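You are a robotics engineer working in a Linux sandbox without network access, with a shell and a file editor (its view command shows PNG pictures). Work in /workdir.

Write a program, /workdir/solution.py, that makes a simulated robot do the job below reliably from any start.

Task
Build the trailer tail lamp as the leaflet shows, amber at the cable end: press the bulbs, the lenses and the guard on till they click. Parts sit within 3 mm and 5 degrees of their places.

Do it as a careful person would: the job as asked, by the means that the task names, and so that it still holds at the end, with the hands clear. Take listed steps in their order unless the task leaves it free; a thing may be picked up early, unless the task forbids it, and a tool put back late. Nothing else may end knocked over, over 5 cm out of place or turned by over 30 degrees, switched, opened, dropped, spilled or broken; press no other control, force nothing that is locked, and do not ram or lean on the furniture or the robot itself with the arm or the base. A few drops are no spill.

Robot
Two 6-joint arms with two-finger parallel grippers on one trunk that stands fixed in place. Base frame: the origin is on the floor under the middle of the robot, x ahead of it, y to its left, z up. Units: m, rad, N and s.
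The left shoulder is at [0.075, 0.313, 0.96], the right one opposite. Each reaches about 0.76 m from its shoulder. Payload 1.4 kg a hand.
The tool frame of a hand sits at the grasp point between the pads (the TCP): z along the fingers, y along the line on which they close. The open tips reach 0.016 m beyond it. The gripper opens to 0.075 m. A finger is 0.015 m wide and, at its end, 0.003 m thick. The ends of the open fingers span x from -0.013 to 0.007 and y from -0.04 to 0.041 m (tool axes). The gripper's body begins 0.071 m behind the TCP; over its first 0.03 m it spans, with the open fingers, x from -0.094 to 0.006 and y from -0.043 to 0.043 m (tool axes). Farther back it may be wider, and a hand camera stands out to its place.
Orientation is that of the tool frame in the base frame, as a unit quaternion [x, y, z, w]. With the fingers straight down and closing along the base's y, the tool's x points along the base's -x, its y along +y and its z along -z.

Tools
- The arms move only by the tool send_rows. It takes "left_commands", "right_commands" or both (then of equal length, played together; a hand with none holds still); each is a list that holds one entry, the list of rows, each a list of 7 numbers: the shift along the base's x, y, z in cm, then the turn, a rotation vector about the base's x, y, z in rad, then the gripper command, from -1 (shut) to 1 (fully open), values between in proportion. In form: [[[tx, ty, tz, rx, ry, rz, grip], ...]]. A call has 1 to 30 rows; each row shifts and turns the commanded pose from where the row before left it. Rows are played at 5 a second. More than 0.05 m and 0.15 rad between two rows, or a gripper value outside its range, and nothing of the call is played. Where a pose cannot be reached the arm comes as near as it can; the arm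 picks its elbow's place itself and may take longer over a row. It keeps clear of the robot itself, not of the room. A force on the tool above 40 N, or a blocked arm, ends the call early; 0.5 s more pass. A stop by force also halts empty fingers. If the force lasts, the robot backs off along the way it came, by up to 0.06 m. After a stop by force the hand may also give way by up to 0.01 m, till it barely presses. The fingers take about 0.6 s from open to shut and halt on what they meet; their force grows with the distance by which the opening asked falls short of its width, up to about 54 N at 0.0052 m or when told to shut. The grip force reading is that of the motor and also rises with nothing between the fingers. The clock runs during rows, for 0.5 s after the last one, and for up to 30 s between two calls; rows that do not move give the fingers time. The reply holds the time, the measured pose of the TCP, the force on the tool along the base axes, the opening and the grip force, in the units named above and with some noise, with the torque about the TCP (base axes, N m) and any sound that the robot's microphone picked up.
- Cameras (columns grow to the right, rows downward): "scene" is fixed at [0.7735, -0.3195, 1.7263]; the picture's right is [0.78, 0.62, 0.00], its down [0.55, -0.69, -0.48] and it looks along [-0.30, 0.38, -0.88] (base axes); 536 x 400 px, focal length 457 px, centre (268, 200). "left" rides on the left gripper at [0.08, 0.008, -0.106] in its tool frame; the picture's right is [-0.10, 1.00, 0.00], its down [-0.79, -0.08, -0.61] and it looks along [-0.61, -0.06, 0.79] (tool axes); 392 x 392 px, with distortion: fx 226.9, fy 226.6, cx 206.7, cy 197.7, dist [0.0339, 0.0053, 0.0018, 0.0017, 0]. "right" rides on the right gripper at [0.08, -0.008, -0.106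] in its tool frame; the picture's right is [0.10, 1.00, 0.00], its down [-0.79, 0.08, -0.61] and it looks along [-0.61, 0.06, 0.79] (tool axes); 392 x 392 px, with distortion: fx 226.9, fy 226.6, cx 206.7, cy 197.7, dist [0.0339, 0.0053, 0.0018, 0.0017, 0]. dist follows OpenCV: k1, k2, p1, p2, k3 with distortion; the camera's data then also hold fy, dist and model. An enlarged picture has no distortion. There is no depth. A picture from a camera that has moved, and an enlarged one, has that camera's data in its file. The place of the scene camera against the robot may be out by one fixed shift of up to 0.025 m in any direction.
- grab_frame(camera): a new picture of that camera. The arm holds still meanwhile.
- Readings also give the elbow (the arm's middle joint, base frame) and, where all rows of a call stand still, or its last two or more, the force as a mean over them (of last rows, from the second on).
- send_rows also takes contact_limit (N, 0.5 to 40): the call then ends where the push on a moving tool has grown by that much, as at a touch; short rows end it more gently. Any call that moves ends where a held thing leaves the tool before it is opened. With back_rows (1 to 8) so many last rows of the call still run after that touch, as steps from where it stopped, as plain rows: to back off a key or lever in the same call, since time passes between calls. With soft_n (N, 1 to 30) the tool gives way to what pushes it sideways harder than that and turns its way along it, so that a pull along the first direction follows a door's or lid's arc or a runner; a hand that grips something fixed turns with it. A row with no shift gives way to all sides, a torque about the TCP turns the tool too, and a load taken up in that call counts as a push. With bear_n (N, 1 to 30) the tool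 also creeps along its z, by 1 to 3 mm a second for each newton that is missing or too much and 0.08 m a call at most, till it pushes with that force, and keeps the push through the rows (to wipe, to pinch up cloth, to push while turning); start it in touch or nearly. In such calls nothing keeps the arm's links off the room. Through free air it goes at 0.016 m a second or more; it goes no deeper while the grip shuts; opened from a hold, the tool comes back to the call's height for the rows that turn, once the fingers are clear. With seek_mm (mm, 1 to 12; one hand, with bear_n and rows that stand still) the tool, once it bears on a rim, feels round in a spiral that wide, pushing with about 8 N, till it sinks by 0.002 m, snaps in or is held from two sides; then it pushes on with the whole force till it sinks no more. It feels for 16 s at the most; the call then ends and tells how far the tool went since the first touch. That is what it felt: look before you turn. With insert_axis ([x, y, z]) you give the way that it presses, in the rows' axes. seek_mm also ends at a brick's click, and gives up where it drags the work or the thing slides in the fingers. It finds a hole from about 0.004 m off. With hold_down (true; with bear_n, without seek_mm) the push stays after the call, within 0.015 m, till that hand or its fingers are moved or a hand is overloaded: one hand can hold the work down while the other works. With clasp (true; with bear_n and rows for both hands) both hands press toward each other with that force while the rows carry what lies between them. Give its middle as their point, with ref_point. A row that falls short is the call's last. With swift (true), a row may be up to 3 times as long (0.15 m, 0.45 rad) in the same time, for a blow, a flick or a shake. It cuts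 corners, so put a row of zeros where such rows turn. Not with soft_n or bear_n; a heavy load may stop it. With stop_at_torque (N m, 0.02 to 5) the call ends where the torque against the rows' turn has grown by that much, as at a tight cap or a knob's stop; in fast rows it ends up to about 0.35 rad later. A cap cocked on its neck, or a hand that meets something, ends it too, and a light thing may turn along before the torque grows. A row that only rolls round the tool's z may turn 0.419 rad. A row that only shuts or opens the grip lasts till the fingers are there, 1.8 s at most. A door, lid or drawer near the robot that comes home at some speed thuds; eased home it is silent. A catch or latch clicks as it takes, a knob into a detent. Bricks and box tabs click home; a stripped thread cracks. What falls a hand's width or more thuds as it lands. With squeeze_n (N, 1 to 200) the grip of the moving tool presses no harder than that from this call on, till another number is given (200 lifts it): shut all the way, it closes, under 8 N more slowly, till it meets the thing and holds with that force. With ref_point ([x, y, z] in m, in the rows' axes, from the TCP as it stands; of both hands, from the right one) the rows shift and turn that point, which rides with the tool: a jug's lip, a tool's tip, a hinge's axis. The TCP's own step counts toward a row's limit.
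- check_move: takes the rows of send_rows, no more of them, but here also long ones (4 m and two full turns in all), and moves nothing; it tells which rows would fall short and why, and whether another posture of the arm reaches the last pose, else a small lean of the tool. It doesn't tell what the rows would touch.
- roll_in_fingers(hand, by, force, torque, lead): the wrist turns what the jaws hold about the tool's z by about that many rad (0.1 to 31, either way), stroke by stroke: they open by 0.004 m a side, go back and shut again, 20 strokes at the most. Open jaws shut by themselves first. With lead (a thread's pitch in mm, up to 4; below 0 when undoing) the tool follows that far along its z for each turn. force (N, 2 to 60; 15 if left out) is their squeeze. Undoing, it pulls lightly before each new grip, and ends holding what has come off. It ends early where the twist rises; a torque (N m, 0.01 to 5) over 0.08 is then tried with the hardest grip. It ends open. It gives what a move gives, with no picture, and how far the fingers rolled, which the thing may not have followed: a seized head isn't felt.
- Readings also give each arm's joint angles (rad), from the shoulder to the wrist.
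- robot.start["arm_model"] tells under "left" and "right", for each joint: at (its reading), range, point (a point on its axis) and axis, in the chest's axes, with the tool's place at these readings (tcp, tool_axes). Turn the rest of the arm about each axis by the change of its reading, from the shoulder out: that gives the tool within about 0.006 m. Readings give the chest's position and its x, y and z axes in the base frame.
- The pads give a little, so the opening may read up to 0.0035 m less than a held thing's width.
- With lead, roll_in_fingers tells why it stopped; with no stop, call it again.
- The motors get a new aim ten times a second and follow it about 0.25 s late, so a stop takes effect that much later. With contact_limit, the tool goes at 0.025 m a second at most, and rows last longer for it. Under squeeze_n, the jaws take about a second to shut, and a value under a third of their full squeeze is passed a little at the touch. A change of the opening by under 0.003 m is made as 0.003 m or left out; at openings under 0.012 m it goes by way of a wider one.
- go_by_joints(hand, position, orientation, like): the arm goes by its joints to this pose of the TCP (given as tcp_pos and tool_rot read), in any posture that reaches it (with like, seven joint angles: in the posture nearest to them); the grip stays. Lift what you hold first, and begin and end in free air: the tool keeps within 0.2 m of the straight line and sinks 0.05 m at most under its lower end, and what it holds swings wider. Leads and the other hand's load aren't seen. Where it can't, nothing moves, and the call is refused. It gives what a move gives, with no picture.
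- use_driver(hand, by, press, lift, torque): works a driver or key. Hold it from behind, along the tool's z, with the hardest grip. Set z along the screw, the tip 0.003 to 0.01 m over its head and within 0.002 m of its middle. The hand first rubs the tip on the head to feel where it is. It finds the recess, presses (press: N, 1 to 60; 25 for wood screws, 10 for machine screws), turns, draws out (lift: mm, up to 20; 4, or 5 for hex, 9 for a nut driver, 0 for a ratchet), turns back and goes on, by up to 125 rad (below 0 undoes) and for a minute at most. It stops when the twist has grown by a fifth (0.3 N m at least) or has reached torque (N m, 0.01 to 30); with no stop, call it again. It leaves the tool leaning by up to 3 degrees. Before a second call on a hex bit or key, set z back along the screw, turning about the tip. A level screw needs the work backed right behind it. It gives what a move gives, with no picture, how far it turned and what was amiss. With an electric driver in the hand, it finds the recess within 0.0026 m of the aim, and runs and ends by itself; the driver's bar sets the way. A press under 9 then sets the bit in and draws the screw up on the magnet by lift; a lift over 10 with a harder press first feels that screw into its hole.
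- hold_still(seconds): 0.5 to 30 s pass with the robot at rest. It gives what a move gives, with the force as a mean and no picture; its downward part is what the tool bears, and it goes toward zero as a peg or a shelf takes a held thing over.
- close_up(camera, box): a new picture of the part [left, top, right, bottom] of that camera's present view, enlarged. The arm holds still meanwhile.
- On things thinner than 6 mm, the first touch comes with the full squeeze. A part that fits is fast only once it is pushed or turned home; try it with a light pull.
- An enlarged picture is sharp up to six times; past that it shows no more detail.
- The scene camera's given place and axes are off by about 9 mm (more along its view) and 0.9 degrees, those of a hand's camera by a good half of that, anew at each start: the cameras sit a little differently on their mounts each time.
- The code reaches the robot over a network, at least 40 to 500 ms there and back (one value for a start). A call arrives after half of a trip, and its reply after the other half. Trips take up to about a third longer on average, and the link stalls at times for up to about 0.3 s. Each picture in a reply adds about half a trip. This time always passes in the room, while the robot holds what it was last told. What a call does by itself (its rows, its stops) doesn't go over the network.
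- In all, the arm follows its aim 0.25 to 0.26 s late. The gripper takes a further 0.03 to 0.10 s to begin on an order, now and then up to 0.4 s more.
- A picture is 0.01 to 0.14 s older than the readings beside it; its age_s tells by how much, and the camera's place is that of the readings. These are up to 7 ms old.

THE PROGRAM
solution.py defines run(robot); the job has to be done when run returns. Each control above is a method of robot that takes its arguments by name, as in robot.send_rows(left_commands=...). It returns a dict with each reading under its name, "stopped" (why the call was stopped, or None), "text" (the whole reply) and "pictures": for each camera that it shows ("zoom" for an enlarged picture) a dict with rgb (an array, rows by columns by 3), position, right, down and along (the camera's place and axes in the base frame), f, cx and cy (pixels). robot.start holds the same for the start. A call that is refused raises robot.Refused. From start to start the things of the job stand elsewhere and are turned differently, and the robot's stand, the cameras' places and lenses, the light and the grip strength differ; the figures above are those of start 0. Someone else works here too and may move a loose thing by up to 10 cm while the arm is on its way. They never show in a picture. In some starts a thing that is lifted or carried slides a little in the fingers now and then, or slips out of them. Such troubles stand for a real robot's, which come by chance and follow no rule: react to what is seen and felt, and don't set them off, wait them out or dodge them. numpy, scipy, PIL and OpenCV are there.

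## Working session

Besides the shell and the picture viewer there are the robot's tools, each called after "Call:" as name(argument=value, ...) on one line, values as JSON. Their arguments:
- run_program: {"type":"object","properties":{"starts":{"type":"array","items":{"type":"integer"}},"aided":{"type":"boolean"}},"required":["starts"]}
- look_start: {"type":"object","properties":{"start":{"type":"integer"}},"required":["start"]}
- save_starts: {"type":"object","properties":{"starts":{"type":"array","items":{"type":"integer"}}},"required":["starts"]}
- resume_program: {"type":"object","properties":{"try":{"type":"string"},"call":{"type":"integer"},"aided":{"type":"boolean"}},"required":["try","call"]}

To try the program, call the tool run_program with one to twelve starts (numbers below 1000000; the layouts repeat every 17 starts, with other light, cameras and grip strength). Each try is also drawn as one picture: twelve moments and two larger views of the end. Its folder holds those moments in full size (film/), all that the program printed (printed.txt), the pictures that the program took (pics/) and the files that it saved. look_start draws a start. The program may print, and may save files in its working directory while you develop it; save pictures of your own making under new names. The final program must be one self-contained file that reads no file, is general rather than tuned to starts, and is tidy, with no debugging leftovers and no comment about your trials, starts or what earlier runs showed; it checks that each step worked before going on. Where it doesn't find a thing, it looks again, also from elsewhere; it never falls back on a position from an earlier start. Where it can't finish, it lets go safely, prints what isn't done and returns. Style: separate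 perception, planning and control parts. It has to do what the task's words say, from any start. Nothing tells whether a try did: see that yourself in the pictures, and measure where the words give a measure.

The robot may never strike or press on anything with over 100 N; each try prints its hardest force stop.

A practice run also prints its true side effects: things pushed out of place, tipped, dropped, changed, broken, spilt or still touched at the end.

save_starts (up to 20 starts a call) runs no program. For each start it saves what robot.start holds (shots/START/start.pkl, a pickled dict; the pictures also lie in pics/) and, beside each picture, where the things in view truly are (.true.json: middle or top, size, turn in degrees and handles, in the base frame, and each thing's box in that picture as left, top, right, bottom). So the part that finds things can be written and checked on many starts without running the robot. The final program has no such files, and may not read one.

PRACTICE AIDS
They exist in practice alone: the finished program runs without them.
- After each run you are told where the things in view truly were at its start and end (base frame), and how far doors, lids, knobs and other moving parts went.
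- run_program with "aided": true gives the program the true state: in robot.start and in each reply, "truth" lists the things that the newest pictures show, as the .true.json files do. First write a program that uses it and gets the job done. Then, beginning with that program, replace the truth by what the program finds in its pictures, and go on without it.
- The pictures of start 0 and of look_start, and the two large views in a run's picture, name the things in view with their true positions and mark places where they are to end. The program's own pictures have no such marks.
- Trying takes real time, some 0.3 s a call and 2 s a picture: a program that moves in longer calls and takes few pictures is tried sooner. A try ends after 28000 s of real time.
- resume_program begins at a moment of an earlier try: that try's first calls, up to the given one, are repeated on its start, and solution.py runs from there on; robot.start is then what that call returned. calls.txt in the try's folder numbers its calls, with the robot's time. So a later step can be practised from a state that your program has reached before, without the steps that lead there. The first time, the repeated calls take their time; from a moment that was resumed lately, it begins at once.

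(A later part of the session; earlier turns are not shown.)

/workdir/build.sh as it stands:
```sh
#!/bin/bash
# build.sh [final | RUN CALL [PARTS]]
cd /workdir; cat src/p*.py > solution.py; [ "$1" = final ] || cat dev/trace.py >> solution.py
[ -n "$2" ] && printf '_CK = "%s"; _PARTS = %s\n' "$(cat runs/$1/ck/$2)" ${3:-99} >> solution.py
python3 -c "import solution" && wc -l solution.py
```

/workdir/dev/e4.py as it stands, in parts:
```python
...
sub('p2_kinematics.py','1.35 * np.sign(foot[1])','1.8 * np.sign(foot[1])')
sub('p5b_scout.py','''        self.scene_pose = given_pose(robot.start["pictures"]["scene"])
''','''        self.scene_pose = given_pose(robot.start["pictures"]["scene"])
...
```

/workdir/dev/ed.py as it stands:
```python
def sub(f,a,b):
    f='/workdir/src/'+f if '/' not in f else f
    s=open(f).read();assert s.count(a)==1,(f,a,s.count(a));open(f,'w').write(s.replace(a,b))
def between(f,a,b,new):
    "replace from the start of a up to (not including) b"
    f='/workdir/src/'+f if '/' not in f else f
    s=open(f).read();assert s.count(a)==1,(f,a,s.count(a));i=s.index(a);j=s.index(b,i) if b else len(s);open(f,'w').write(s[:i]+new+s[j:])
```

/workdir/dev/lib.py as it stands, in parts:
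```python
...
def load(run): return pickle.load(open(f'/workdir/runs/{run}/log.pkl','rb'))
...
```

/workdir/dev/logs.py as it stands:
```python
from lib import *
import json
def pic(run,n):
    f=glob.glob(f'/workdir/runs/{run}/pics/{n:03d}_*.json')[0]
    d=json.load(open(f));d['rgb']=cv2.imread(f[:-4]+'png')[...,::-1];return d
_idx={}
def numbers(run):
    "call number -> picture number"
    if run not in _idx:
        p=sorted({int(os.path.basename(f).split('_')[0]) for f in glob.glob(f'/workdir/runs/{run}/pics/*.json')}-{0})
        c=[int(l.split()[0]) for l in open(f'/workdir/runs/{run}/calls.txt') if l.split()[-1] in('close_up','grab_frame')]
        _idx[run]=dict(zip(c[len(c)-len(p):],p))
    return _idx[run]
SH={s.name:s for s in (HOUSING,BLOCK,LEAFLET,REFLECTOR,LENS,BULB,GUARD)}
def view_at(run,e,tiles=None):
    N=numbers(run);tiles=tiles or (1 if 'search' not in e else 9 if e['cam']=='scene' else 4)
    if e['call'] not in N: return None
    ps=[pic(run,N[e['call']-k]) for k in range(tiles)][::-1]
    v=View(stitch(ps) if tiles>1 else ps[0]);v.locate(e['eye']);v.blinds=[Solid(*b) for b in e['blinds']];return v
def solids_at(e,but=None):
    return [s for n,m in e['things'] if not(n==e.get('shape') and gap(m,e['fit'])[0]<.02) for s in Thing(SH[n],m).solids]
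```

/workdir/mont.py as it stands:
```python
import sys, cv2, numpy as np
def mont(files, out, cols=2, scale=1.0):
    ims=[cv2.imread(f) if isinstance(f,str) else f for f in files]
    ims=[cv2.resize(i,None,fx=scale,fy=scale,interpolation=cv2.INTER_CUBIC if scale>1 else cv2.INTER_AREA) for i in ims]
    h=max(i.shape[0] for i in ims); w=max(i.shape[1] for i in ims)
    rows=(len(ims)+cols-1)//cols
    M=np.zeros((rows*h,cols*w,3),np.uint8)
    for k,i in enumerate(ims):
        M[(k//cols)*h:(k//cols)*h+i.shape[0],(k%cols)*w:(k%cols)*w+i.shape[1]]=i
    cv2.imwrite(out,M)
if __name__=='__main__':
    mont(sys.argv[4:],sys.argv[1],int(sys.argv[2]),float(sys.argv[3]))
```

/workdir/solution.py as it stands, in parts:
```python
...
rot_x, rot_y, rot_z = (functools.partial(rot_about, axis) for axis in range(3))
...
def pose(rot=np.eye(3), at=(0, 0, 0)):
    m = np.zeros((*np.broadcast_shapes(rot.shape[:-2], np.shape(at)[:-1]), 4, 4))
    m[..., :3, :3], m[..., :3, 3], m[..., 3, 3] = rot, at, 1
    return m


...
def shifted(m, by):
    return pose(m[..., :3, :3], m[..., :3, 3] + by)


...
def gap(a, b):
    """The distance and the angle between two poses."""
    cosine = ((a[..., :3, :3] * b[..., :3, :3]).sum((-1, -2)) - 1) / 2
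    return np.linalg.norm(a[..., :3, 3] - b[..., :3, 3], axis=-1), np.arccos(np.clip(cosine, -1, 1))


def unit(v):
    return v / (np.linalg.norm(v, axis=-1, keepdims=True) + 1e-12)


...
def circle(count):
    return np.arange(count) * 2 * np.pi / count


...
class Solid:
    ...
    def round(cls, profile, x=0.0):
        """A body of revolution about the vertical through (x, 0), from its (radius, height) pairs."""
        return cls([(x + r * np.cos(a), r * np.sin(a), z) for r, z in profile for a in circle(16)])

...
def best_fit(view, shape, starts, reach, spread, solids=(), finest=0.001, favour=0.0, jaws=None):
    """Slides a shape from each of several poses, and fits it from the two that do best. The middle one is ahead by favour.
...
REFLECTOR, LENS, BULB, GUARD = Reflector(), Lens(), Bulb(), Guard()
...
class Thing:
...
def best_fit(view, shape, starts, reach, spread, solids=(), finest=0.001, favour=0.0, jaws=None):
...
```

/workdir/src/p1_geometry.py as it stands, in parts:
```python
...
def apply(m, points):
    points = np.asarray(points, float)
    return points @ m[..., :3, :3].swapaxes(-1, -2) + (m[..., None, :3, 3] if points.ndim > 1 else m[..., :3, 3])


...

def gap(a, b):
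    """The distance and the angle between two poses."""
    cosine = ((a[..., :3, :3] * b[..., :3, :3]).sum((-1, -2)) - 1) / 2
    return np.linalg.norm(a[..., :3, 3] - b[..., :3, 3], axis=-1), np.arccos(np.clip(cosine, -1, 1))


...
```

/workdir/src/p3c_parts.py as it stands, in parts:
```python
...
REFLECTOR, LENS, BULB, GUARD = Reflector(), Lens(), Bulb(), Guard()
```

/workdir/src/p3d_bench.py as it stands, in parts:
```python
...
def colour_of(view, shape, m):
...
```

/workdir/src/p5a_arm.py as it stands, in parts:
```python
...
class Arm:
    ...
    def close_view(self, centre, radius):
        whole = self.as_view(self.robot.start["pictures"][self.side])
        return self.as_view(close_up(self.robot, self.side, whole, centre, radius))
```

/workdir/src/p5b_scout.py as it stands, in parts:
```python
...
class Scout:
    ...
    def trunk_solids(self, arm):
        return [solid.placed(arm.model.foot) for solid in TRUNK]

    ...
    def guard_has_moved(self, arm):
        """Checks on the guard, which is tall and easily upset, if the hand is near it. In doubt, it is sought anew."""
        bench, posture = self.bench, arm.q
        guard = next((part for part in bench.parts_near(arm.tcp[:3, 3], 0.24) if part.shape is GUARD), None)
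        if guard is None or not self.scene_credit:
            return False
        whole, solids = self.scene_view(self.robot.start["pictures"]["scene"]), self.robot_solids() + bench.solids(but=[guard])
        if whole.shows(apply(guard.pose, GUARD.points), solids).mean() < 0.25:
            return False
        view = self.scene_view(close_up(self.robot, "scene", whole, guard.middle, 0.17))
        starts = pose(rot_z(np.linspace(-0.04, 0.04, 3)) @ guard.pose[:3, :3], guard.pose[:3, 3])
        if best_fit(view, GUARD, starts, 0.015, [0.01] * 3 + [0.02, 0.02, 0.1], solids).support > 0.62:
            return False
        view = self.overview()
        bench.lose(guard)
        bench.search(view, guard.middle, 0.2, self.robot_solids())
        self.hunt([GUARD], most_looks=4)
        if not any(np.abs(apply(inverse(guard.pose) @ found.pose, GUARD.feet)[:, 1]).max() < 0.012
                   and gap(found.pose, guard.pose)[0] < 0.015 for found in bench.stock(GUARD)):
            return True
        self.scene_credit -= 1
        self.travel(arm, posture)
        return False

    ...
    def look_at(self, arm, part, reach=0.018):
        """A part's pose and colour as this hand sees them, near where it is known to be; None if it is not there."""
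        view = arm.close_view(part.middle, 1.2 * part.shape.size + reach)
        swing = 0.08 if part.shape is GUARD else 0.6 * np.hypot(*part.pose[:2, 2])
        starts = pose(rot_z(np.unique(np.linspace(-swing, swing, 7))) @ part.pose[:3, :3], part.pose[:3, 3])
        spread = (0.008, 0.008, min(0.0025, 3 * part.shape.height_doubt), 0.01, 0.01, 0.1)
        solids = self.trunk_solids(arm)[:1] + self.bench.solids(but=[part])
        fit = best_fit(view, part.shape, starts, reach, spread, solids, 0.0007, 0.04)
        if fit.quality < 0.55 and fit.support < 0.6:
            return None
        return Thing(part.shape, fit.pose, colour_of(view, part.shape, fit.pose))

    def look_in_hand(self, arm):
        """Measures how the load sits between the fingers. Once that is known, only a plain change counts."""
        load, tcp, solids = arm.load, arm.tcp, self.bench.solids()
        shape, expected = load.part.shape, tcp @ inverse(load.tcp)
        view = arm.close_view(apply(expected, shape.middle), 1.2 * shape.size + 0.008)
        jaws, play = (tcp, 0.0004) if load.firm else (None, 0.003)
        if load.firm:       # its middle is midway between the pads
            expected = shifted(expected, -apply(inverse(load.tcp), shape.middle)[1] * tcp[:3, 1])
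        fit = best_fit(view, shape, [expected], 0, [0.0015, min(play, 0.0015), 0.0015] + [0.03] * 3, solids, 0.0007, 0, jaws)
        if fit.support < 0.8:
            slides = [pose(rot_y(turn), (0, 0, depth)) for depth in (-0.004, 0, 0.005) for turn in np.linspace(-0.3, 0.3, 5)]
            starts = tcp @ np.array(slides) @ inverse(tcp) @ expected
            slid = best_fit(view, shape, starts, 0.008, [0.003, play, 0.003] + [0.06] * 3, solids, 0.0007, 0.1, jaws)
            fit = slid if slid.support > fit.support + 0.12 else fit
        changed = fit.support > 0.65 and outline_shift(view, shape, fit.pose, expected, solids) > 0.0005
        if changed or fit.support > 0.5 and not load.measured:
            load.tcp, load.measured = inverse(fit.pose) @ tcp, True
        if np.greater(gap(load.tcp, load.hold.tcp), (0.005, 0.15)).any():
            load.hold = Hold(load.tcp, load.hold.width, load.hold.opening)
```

View /workdir/v/a.png

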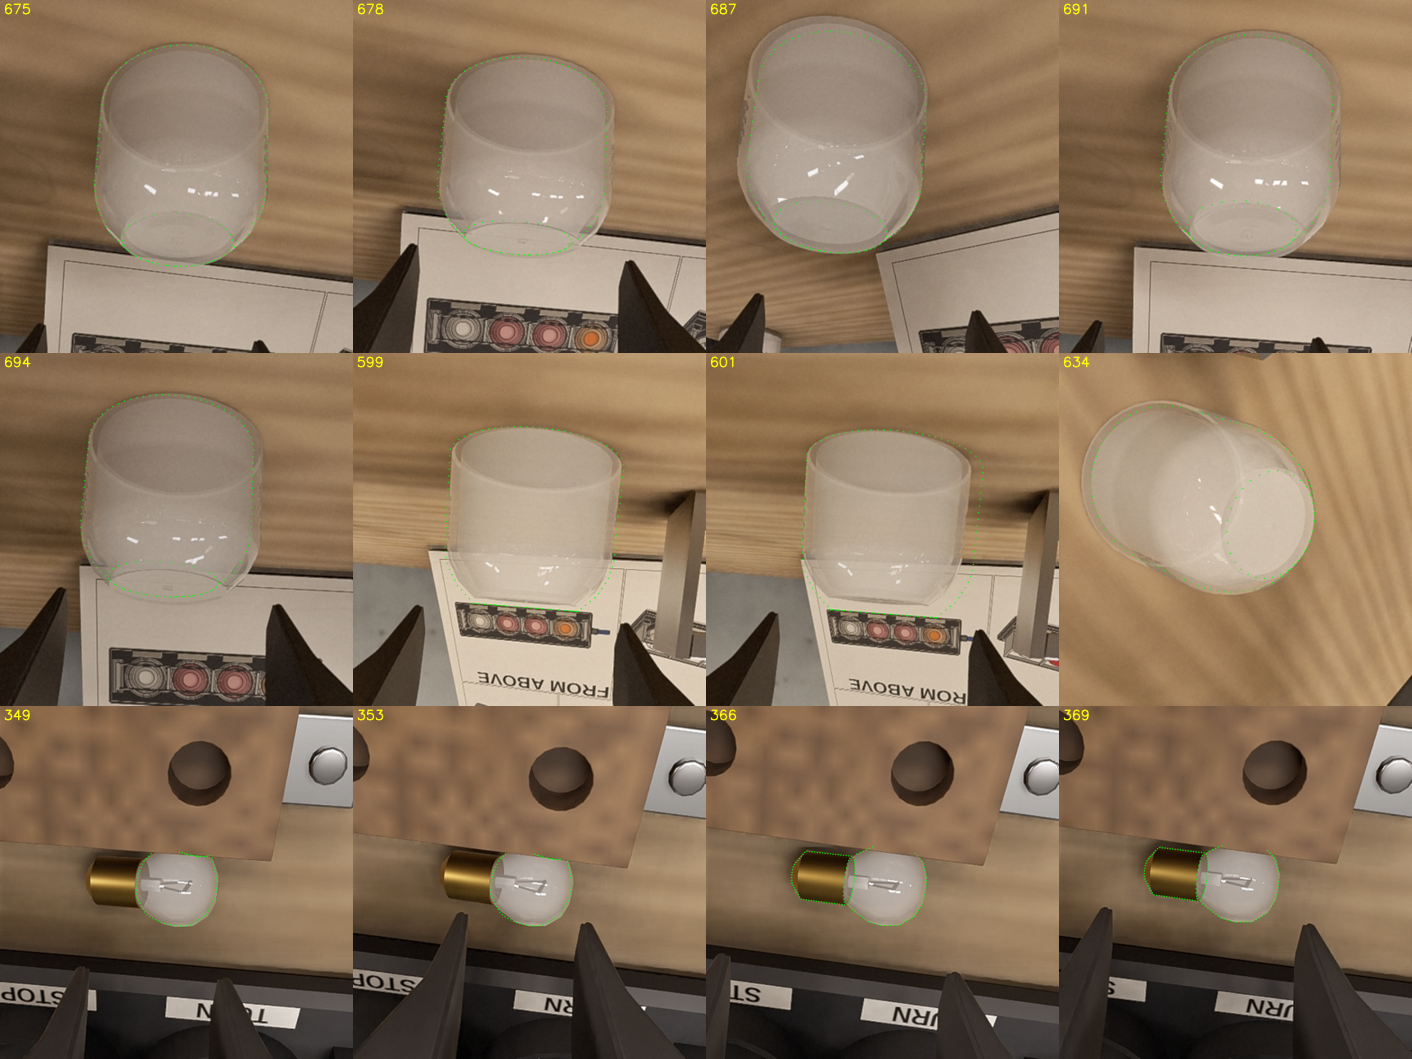

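```bash
cd /workdir/dev && export OMP_NUM_THREADS=1 && cat lib.py | head -30; cat > t57.py <<'E'
from logs import *
import solution as S, time
np.set_printoptions(precision=1,suppress=True,linewidth=160)
runs=sorted(os.path.basename(p) for p in glob.glob('/workdir/runs/03[23]_*'))
for run in runs:
    for e in load(run):
        if e.get('shape') in('lens','bulb') and not e['held'] and e.get('reach')==0.018 and e['quality']<0.75 and e['quality']>0.25:
            v=view_at(run,e);sh=SH[e['shape']];st=e['starts'];mid=st[len(st)//2]
            solids=[s for n,m in e['things'] if not(n==e['shape'] and gap(m,mid)[0]<.003) for s in Thing(SH[n],m).solids]
            t=time.process_time()
            sight=unit((e['fit'][:3,3]-v.eye)*(1,1,0))
            out=[]
            if sh is LENS:
                for d in (-0.012,-0.008,-0.004,0,0.004,0.008,0.012):
                    f=best_fit(v,sh,[shifted(mid,d*sight)],0.018,e['spread'],solids,0.0007)
                    out.append((f.quality,f.support,d,(f.pose[:3,3]-mid[:3,3])*1000))
            elif np.hypot(*mid[:2,2])>0.3:
                for a in circle(6):
                    f=best_fit(v,sh,pose(rot_z(a+np.linspace(-.4,.4,5))@mid[:3,:3],mid[:3,3]),0.018,e['spread'],solids,0.0007)
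                    out.append((f.quality,f.support,a,(f.pose[:3,3]-mid[:3,3])*1000))
            if out:
                b=max(out,key=lambda o:o[0])
                print(run,e['call'],sh.name,'was q %.2f s %.2f'%(e['quality'],e['support']),(e['fit'][:3,3]-mid[:3,3])*1000,'-> q %.2f s %.2f at %.3f'%b[:3],b[3],np.array([o[0]*100 for o in out]).round(),'%.1fs'%(time.process_time()-t))
E
python3 t57.py
```

```text
import glob,pickle,sys,os,time
for _f in sorted(glob.glob('/workdir/src/p*.py')): exec(compile(open(_f).read(),_f,'exec'))
np.set_printoptions(precision=4,suppress=True,linewidth=170)
def thing(truth,name): return [t for t in truth if name in t['name']]
def true_housing(truth):
    h=thing(truth,'housing')[0];return on_bench(*h['centre'][:2],np.radians(h['yaw']))@pose(at=[.02,0,0])
def draw(view,shape,m,k=2,col=(0,255,0),im=None,solids=()):
    if im is None: im=cv2.resize((255*(view.rgb[...,::-1]/255.)**.8).astype(np.uint8),None,fx=k,fy=k,interpolation=cv2.INTER_CUBIC)
    if shape is not None:
        for u in outline_in(view,shape,m,solids)[1]: cv2.circle(im,tuple(np.round(((u+.5)*k-.5)*16).astype(int)),14,col,-1,cv2.LINE_AA,4)
    return im
sys.path.insert(0,'/workdir')
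from mont import mont
def load(run): return pickle.load(open(f'/workdir/runs/{run}/log.pkl','rb'))
def view_of(e):
    if e['cam']=='scene': return View(e['pic'])
    M=ArmModel(e['cam'],e['mount']);M.adopt(e['x'])
    return View(e['pic'],M,e['q'],[s.placed(inverse(M.mount)) for s in hand_solids(e['width'],.002)])
def nearest(truth,name,p): return min(thing(truth,name),key=lambda t:np.linalg.norm(np.array(t['centre'])-p))
def lying_bulb(c,az,tilt=np.radians(79)):
    "globe centre pose for a bulb with middle c whose cap points to az"
    R=rot_z(az)@rot_y(-tilt);return pose(R,np.array(c)+R[:,2]*.008)
def top_view(v,m,xs,ys,z,k=2000,gam=.7):
    X,Y=np.meshgrid(np.arange(*xs,1/k),np.arange(*ys,1/k));px=v.project(apply(m,np.stack([X,Y,z+0*X],-1))).astype(np.float32)
    im=cv2.remap(v.rgb[...,::-1].copy(),px[...,0],px[...,1],cv2.INTER_CUBIC);im=(255*(im/255.)**gam).astype(np.uint8)
    for x in np.arange(np.ceil(xs[0]*50),xs[1]*50)/50:
        for y in np.arange(np.ceil(ys[0]*50),ys[1]*50)/50: cv2.circle(im,(int((x-xs[0])*k),int((y-ys[0])*k)),1,(0,255,0) if abs(x)>1e-6 and abs(y)>1e-6 else (0,0,255),-1)
    return im
def survey_data(s):
    f=glob.glob(f'/workdir/runs/01[56]_start{s}/log.pkl')[0];d=pickle.load(open(f,'rb'))
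032_start36 634 lens was q 0.31 s 0.24 [14.8 -0.3  9.8] -> q 0.34 s 0.26 at 0.012 [24.6  3.5  8.3] [25. 29. 29. 31. 31. 32. 34.] 0.3s
032_start36 753 lens was q 0.72 s 0.74 [-2.4  1.   2.8] -> q 0.73 s 0.76 at 0.004 [-2.4  1.   2.8] [40. 72. 73. 72. 73. 61. 70.] 0.3s
032_start36 757 lens was q 0.72 s 0.70 [ 1.1 -0.9  1.4] -> q 0.72 s 0.70 at 0.000 [ 1.1 -0.9  1.4] [39. 38. 71. 72. 71. 71. 65.] 0.4s
032_start36 764 lens was q 0.71 s 0.73 [-0.1 -0.   1.5] -> q 0.71 s 0.73 at 0.000 [-0.1 -0.   1.5] [36. 71. 70. 71. 70. 71. 64.] 0.3s
032_start41 520 lens was q 0.75 s 0.54 [-0.2  1.4 -1.4] -> q 0.85 s 0.76 at -0.012 [-0.1  0.3  2.1] [85. 72. 77. 75. 75. 73. 70.] 0.3s
032_start41 529 lens was q 0.75 s 0.54 [-0.1 -0.1 -1. ] -> q 0.89 s 0.82 at -0.008 [ 0.2 -0.9  1.9] [87. 89. 88. 75. 75. 74. 76.] 0.3s
032_start41 650 lens was q 0.73 s 0.76 [-0.7 -0.5  1.2] -> q 0.73 s 0.76 at 0.000 [-0.7 -0.5  1.2] [73. 73. 73. 73. 72. 59. 55.] 0.3s
032_start46 288 bulb was q 0.75 s 0.78 [-0.4 -0.3  0.5] -> q 0.75 s 0.78 at 0.000 [-0.4 -0.3  0.5] [75. 39. 34. 36. 45. 42.] 0.8s
032_start50 273 bulb was q 0.73 s 0.86 [ 1.5 -2.  -1.6] -> q 0.73 s 0.86 at 0.000 [ 1.5 -2.  -1.6] [73. 36. 37. 38. 40. 37.] 0.8s
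033_start51 596 lens was q 0.68 s 0.74 [ 0.4 -2.7  2. ] -> q 0.68 s 0.75 at 0.004 [ 0.4 -2.7  1.9] [68. 67. 67. 68. 68. 58. 59.] 0.3s
033_start51 601 lens was q 0.60 s 0.58 [-6.1 -2.6  6.5] -> q 0.69 s 0.75 at 0.012 [3.9 3.4 1.8] [32. 32. 58. 60. 59. 67. 69.] 0.4s
033_start51 604 lens was q 0.30 s 0.24 [8.8 4.8 7.7] -> q 0.68 s 0.76 at 0.012 [9.3 5.3 2.5] [34. 15. 27. 30. 67. 67. 68.] 0.3s
033_start51 618 lens was q 0.69 s 0.78 [-0.5  0.6  2.2] -> q 0.69 s 0.78 at -0.004 [-0.6  0.5  2.2] [40. 68. 69. 69. 67. 67. 55.] 0.3s
033_start51 627 lens was q 0.69 s 0.68 [0.7 1.  1.9] -> q 0.70 s 0.72 at 0.008 [1.  1.2 1.8] [27. 60. 58. 69. 70. 70. 57.] 0.4s
033_start51 629 lens was q 0.69 s 0.70 [-0.6 -0.6  1.9] -> q 0.69 s 0.70 at 0.000 [-0.6 -0.6  1.9] [61. 62. 60. 69. 69. 59. 56.] 0.4s
033_start51 634 lens was q 0.63 s 0.45 [ 0.2  7.3 -2.5] -> q 0.85 s 0.85 at -0.012 [-4.1  7.6  0.8] [85. 85. 85. 63. 66. 66. 67.] 0.4s
033_start51 647 lens was q 0.70 s 0.73 [ 0.8 -0.1  1.9] -> q 0.70 s 0.73 at 0.000 [ 0.8 -0.1  1.9] [60. 60. 58. 70. 68. 59. 56.] 0.4s
033_start52 547 lens was q 0.32 s 0.26 [24.3 -7.7  2.8] -> q 0.86 s 0.81 at 0.008 [34.2 -3.1  0.7] [17. 19. 27. 32. 82. 86. 85.] 0.4s
033_start53 605 lens was q 0.32 s 0.34 [ 6.1 13.5 12.9] -> q 0.36 s 0.39 at 0.012 [17.2 15.7 13.1] [24. 29. 32. 32. 33. 34. 36.] 0.4s
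033_start53 717 lens was q 0.72 s 0.73 [ 1.1 -0.4 -0.3] -> q 0.74 s 0.75 at 0.008 [ 1.2 -0.5 -0.4] [33. 72. 74. 72. 73. 74. 61.] 0.4s
033_start53 721 lens was q 0.70 s 0.70 [ 0.2  0.1 -0.8] -> q 0.71 s 0.73 at -0.008 [ 0.   0.2 -0.7] [28. 71. 70. 70. 71. 58. 57.] 0.3s
033_start54 304 bulb was q 0.70 s 0.88 [-0.1  0.2  0.2] -> q 0.70 s 0.88 at 0.000 [-0.1  0.2  0.2] [70. 29. 10. 52. 57. 37.] 0.7s
033_start54 580 lens was q 0.71 s 0.75 [-0.4  0.2  0.7] -> q 0.71 s 0.75 at 0.000 [-0.4  0.2  0.7] [51. 71. 71. 71. 71. 69. 58.] 0.4s
033_start56 201 bulb was q 0.41 s 0.41 [-11.2 -13.4   1. ] -> q 0.43 s 0.49 at 4.189 [ 13.7 -18.2   0.9] [39. 20. 19. 23. 43. 39.] 0.8s
033_start56 210 bulb was q 0.74 s 0.79 [ 2.5  1.6 -2. ] -> q 0.74 s 0.79 at 0.000 [ 2.6  1.7 -2.1] [74. 39. 57. 60. 53. 35.] 0.8s
033_start56 213 bulb was q 0.68 s 0.77 [-0.  -0.2 -1.5] -> q 0.68 s 0.77 at 0.000 [-0.  -0.2 -1.5] [68. 46. 58. 59. 57. 49.] 0.7s
033_start56 249 bulb was q 0.72 s 0.68 [2.3 2.6 0. ] -> q 0.72 s 0.68 at 0.000 [2.3 2.6 0. ] [72. 48. 48. 38. 49. 49.] 0.8s
033_start56 251 bulb was q 0.74 s 0.69 [-0.2 -0.   0.8] -> q 0.74 s 0.69 at 0.000 [-0.2 -0.   0.8] [74. 47. 49. 41. 48. 52.] 0.8s
033_start56 616 lens was q 0.73 s 0.50 [-0.3 -0.2 -1.5] -> q 0.92 s 0.90 at -0.008 [-1.  -1.   2.1] [76. 92. 84. 73. 74. 73. 73.] 0.3s
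033_start56 618 lens was q 0.73 s 0.55 [ 0.5  0.3 -0.9] -> q 0.73 s 0.55 at 0.004 [ 0.6  0.4 -1.1] [72. 72. 71. 73. 73. 72. 73.] 0.3s
033_start56 661 lens was q 0.73 s 0.73 [-1.3  0.9  4.3] -> q 0.74 s 0.74 at -0.012 [-1.5  0.8  4.4] [74. 73. 73. 73. 67. 56. 56.] 0.3s
033_start56 664 lens was q 0.68 s 0.80 [-3.6 -1.6  3.1] -> q 0.68 s 0.80 at 0.000 [-3.6 -1.6  3.1] [68. 68. 68. 68. 48. 51. 45.] 0.3s
033_start56 667 lens was q 0.67 s 0.81 [-0.9 -0.8  3. ] -> q 0.67 s 0.81 at 0.004 [-0.8 -0.8  3. ] [67. 67. 67. 67. 67. 45. 43.] 0.3s
033_start56 675 lens was q 0.73 s 0.74 [-3.5 -0.2  4.4] -> q 0.74 s 0.76 at -0.012 [-3.6 -0.2  4.5] [74. 74. 74. 73. 62. 60. 59.] 0.4s
033_start56 678 lens was q 0.47 s 0.41 [-1.1 -3.4  0.9] -> q 0.67 s 0.78 at -0.004 [-4.8 -2.8  2.9] [67. 67. 67. 47. 51. 43. 44.] 0.3s
033_start56 687 lens was q 0.61 s 0.45 [-13.5 -10.    2.3] -> q 0.86 s 0.87 at -0.012 [-20.2  -6.9   5.3] [86. 71. 71. 61. 50. 50. 48.] 0.4s
033_start56 691 lens was q 0.59 s 0.48 [-3.7  2.4  0. ] -> q 0.76 s 0.77 at -0.008 [-8.6  3.2  3.9] [76. 76. 76. 59. 59. 59. 57.] 0.3s
033_start56 694 lens was q 0.44 s 0.37 [-4.  -4.1 -2.3] -> q 0.65 s 0.78 at -0.004 [-10.1  -2.8   2.2] [65. 65. 65. 44. 43. 43. 44.] 0.4s
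033_start58 349 bulb was q 0.67 s 0.69 [-0.  -0.1 -0.1] -> q 0.82 s 0.94 at 2.094 [ 1.2 -0.3 -0.1] [63. 53. 82. 42. 37. 49.] 0.7s
033_start58 353 bulb was q 0.61 s 0.58 [-0.1  0.2  0. ] -> q 0.82 s 0.93 at 2.094 [ 1.2 -0.  -0.2] [62. 57. 82. 37. 46. 48.] 0.7s
033_start62 478 lens was q 0.69 s 0.46 [-0.1 -0.4 -2.1] -> q 0.88 s 0.83 at -0.012 [0.3 0.3 1. ] [88. 77. 70. 69. 74. 72. 73.] 0.3s
```

```bash
cd /workdir/dev && cat ../src/p1_geometry.py | sed -n 1,100p | grep -n "^def \|^[A-Z]" ; cat > e6.py <<'E'
from ed import *
between('p5b_scout.py','''        view = arm.close_view(part.middle, 1.2 * part.shape.size + reach)''','''    def look_in_hand''','''        def fit_near(m):
            starts = spun(m, apply(m, shape.middle), np.unique(np.linspace(-swing, swing, 7)))
            return best_fit(view, shape, starts, reach, spread, solids, 0.0007, 0.04)

        shape, lying = part.shape, abs(part.pose[2, 2]) < 0.9
        view = arm.close_view(part.middle, 1.2 * shape.size + reach)
        swing = 0.08 if shape is GUARD else 0.6 * lying
        spread = (0.008, 0.008, min(0.0025, 3 * shape.height_doubt), 0.01, 0.01, 0.1)
        solids = self.trunk_solids(arm)[:1] + self.bench.solids(but=[part])
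        fit = fit_near(part.pose)
        if fit.quality < 0.8 and shape is not GUARD:    # it may point another way, or be nearer or farther
            nearer = np.outer((-0.012, -0.006, 0.006, 0.012), unit((view.eye - part.middle) * (1, 1, 0)))
            others = spun(part.pose, part.middle, circle(6)[1:]) if lying else shifted(part.pose, nearer)
            other = max(map(fit_near, others), key=lambda each: each.quality)
            fit = other if other.quality > fit.quality + 0.03 else fit
        if fit.quality < 0.55 and fit.support < 0.6:
            return None
        return Thing(shape, fit.pose, colour_of(view, shape, fit.pose))

''')
sub('p1_geometry.py','''def gap(''','''def spun(m, centre, angles):
    """A pose, turned by each of the angles about the upright through centre."""
    return pose(rot_z(angles), centre) @ shifted(m, -centre)


def gap(''')
sub('p5b_scout.py','''        starts = pose(rot_z(np.linspace(-0.04, 0.04, 3)) @ guard.pose[:3, :3], guard.pose[:3, 3])
''','''        starts = spun(guard.pose, guard.middle, np.linspace(-0.04, 0.04, 3))
''')
E
python3 e6.py; sed -n 1,143p ../src/p1_geometry.py
```

```text
6:UP = np.array([0.0, 0.0, 1.0])
7:BENCH_Z = 0.74
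10:def rot_about(axis, angle):
22:def rot_exp(vector):
26:def rot_log(matrix):
30:def pose(rot=np.eye(3), at=(0, 0, 0)):
36:def turned(rot, vector):
40:def inverse(m):
45:def apply(m, points):
50:def shifted(m, by):
54:def twist(x):
59:def untwist(m):
63:def blend(a, b, t):
68:def gap(a, b):
74:def unit(v):
78:CORNERS = unit(np.array(list(itertools.product((-1.0, 0.0, 1.0), repeat=3))))
81:def angle_between(a, b):
85:def turn_between(a, b):
90:def heading(v):
94:def circle(count):
98:def on_bench(x, y, yaw=0.0):

# ======================================================================================================
# Geometry. Most functions also take stacks of angles and poses.
# ======================================================================================================

UP = np.array([0.0, 0.0, 1.0])
BENCH_Z = 0.74


def rot_about(axis, angle):
    m = np.zeros((*np.shape(angle), 3, 3))
    i, j = (axis + 1) % 3, (axis + 2) % 3
    m[..., axis, axis] = 1
    m[..., i, i] = m[..., j, j] = np.cos(angle)
    m[..., j, i], m[..., i, j] = np.sin(angle), -np.sin(angle)
    return m


rot_x, rot_y, rot_z = (functools.partial(rot_about, axis) for axis in range(3))


def rot_exp(vector):
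    return cv2.Rodrigues(np.array(vector, float))[0]


def rot_log(matrix):
    return Rotation.from_matrix(matrix).as_rotvec()


def pose(rot=np.eye(3), at=(0, 0, 0)):
    m = np.zeros((*np.broadcast_shapes(rot.shape[:-2], np.shape(at)[:-1]), 4, 4))
    m[..., :3, :3], m[..., :3, 3], m[..., 3, 3] = rot, at, 1
    return m


def turned(rot, vector):
    return (rot @ np.asarray(vector, float)[..., None])[..., 0]


def inverse(m):
    back = m[..., :3, :3].swapaxes(-1, -2)
    return pose(back, -turned(back, m[..., :3, 3]))


def apply(m, points):
    points = np.asarray(points, float)
    return points @ m[..., :3, :3].swapaxes(-1, -2) + (m[..., None, :3, 3] if points.ndim > 1 else m[..., :3, 3])


def shifted(m, by):
    return pose(m[..., :3, :3], m[..., :3, 3] + by)


def twist(x):
    """The pose with shift x[:3] and rotation vector x[3:6]."""
    return pose(rot_exp(x[3:6]), x[:3])


def untwist(m):
    return np.concatenate([m[..., :3, 3], rot_log(m[..., :3, :3])], -1)


def blend(a, b, t):
    turn = rot_log(b[:3, :3] @ a[:3, :3].T)
    return pose(rot_exp(turn * t) @ a[:3, :3], a[:3, 3] + t * (b[:3, 3] - a[:3, 3]))


def spun(m, centre, angles):
    """A pose, turned by each of the angles about the upright through centre."""
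    return pose(rot_z(angles), centre) @ shifted(m, -centre)


def gap(a, b):
    """The distance and the angle between two poses."""
    cosine = ((a[..., :3, :3] * b[..., :3, :3]).sum((-1, -2)) - 1) / 2
    return np.linalg.norm(a[..., :3, 3] - b[..., :3, 3], axis=-1), np.arccos(np.clip(cosine, -1, 1))


def unit(v):
    return v / (np.linalg.norm(v, axis=-1, keepdims=True) + 1e-12)


CORNERS = unit(np.array(list(itertools.product((-1.0, 0.0, 1.0), repeat=3))))


def angle_between(a, b):
    return np.arctan2(np.linalg.norm(np.cross(a, b)), np.dot(a, b))


def turn_between(a, b):
    """The shortest rotation that takes direction a to direction b."""
    return rot_exp(unit(np.cross(unit(a), unit(b))) * angle_between(a, b))


def heading(v):
    return np.arctan2(v[..., 1], v[..., 0])


def circle(count):
    return np.arange(count) * 2 * np.pi / count


def on_bench(x, y, yaw=0.0):
    return pose(rot_z(yaw), (x, y, BENCH_Z))


def flat_distance(a, b):
    return np.linalg.norm(a[..., :2] - b[..., :2], axis=-1)


class Solid:
    """A convex body, given by points whose hull it is."""

    def __init__(self, points, planes=None):
        self.points = np.asarray(points, float)
        self.planes = np.unique(np.round(ConvexHull(points).equations, 7), axis=0) if planes is None else planes
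        self.low, self.high = self.points.min(0), self.points.max(0)

    @classmethod
    def box(cls, xs, ys, zs):
        return cls(list(itertools.product(xs, ys, zs)))

    @classmethod
    def round(cls, profile, x=0.0):
        """A body of revolution about the vertical through (x, 0), from its (radius, height) pairs."""
        return cls([(x + r * np.cos(a), r * np.sin(a), z) for r, z in profile for a in circle(16)])

    def placed(self, m):
        normals = self.planes[:, :3] @ m[:3, :3].T
        return Solid(apply(m, self.points), np.c_[normals, self.planes[:, 3] - normals @ m[:3, 3]])

    def distance(self, points):
        """Each point's distance from the box around the body."""
        return np.linalg.norm(np.maximum(np.maximum(self.low - points, points - self.high), 0), axis=-1)

    def holds(self, point, margin):
        """Whether a point lies in the body, or within margin of it."""
        return (self.planes[:, :3] @ point + self.planes[:, 3]).max() < margin

    def hides(self, points, eye):
        """Which points the body hides from the eye."""
        length = np.linalg.norm(eye - points, axis=1)
        slope = (eye - points) @ self.planes[:, :3].T / length[:, None]
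```

```bash
cd /workdir && ./build.sh && python3 -c "import solution" && cat > dev/sum.sh <<'E'
#!/bin/bash
# sum.sh RUNNUMBER : one line per start
for d in /workdir/runs/$1_start*; do echo "${d##*_start} snaps $(grep -c 'heard: snap' $d/trace.txt) $(grep TEXT $d/trace.txt | grep -v "\['heard: snap'\]" | sed 's/  */ /g' | cut -c1-90 | tr '\n' ';') | $(grep -E '!!!' $d/trace.txt | sed 's/!!! //; s/SETBACK the//; s/  */ /g; s/\[.*//' | cut -c1-40 | tr '\n' ';')"; done
E
chmod +x dev/sum.sh
```

```text
2421 solution.py
```

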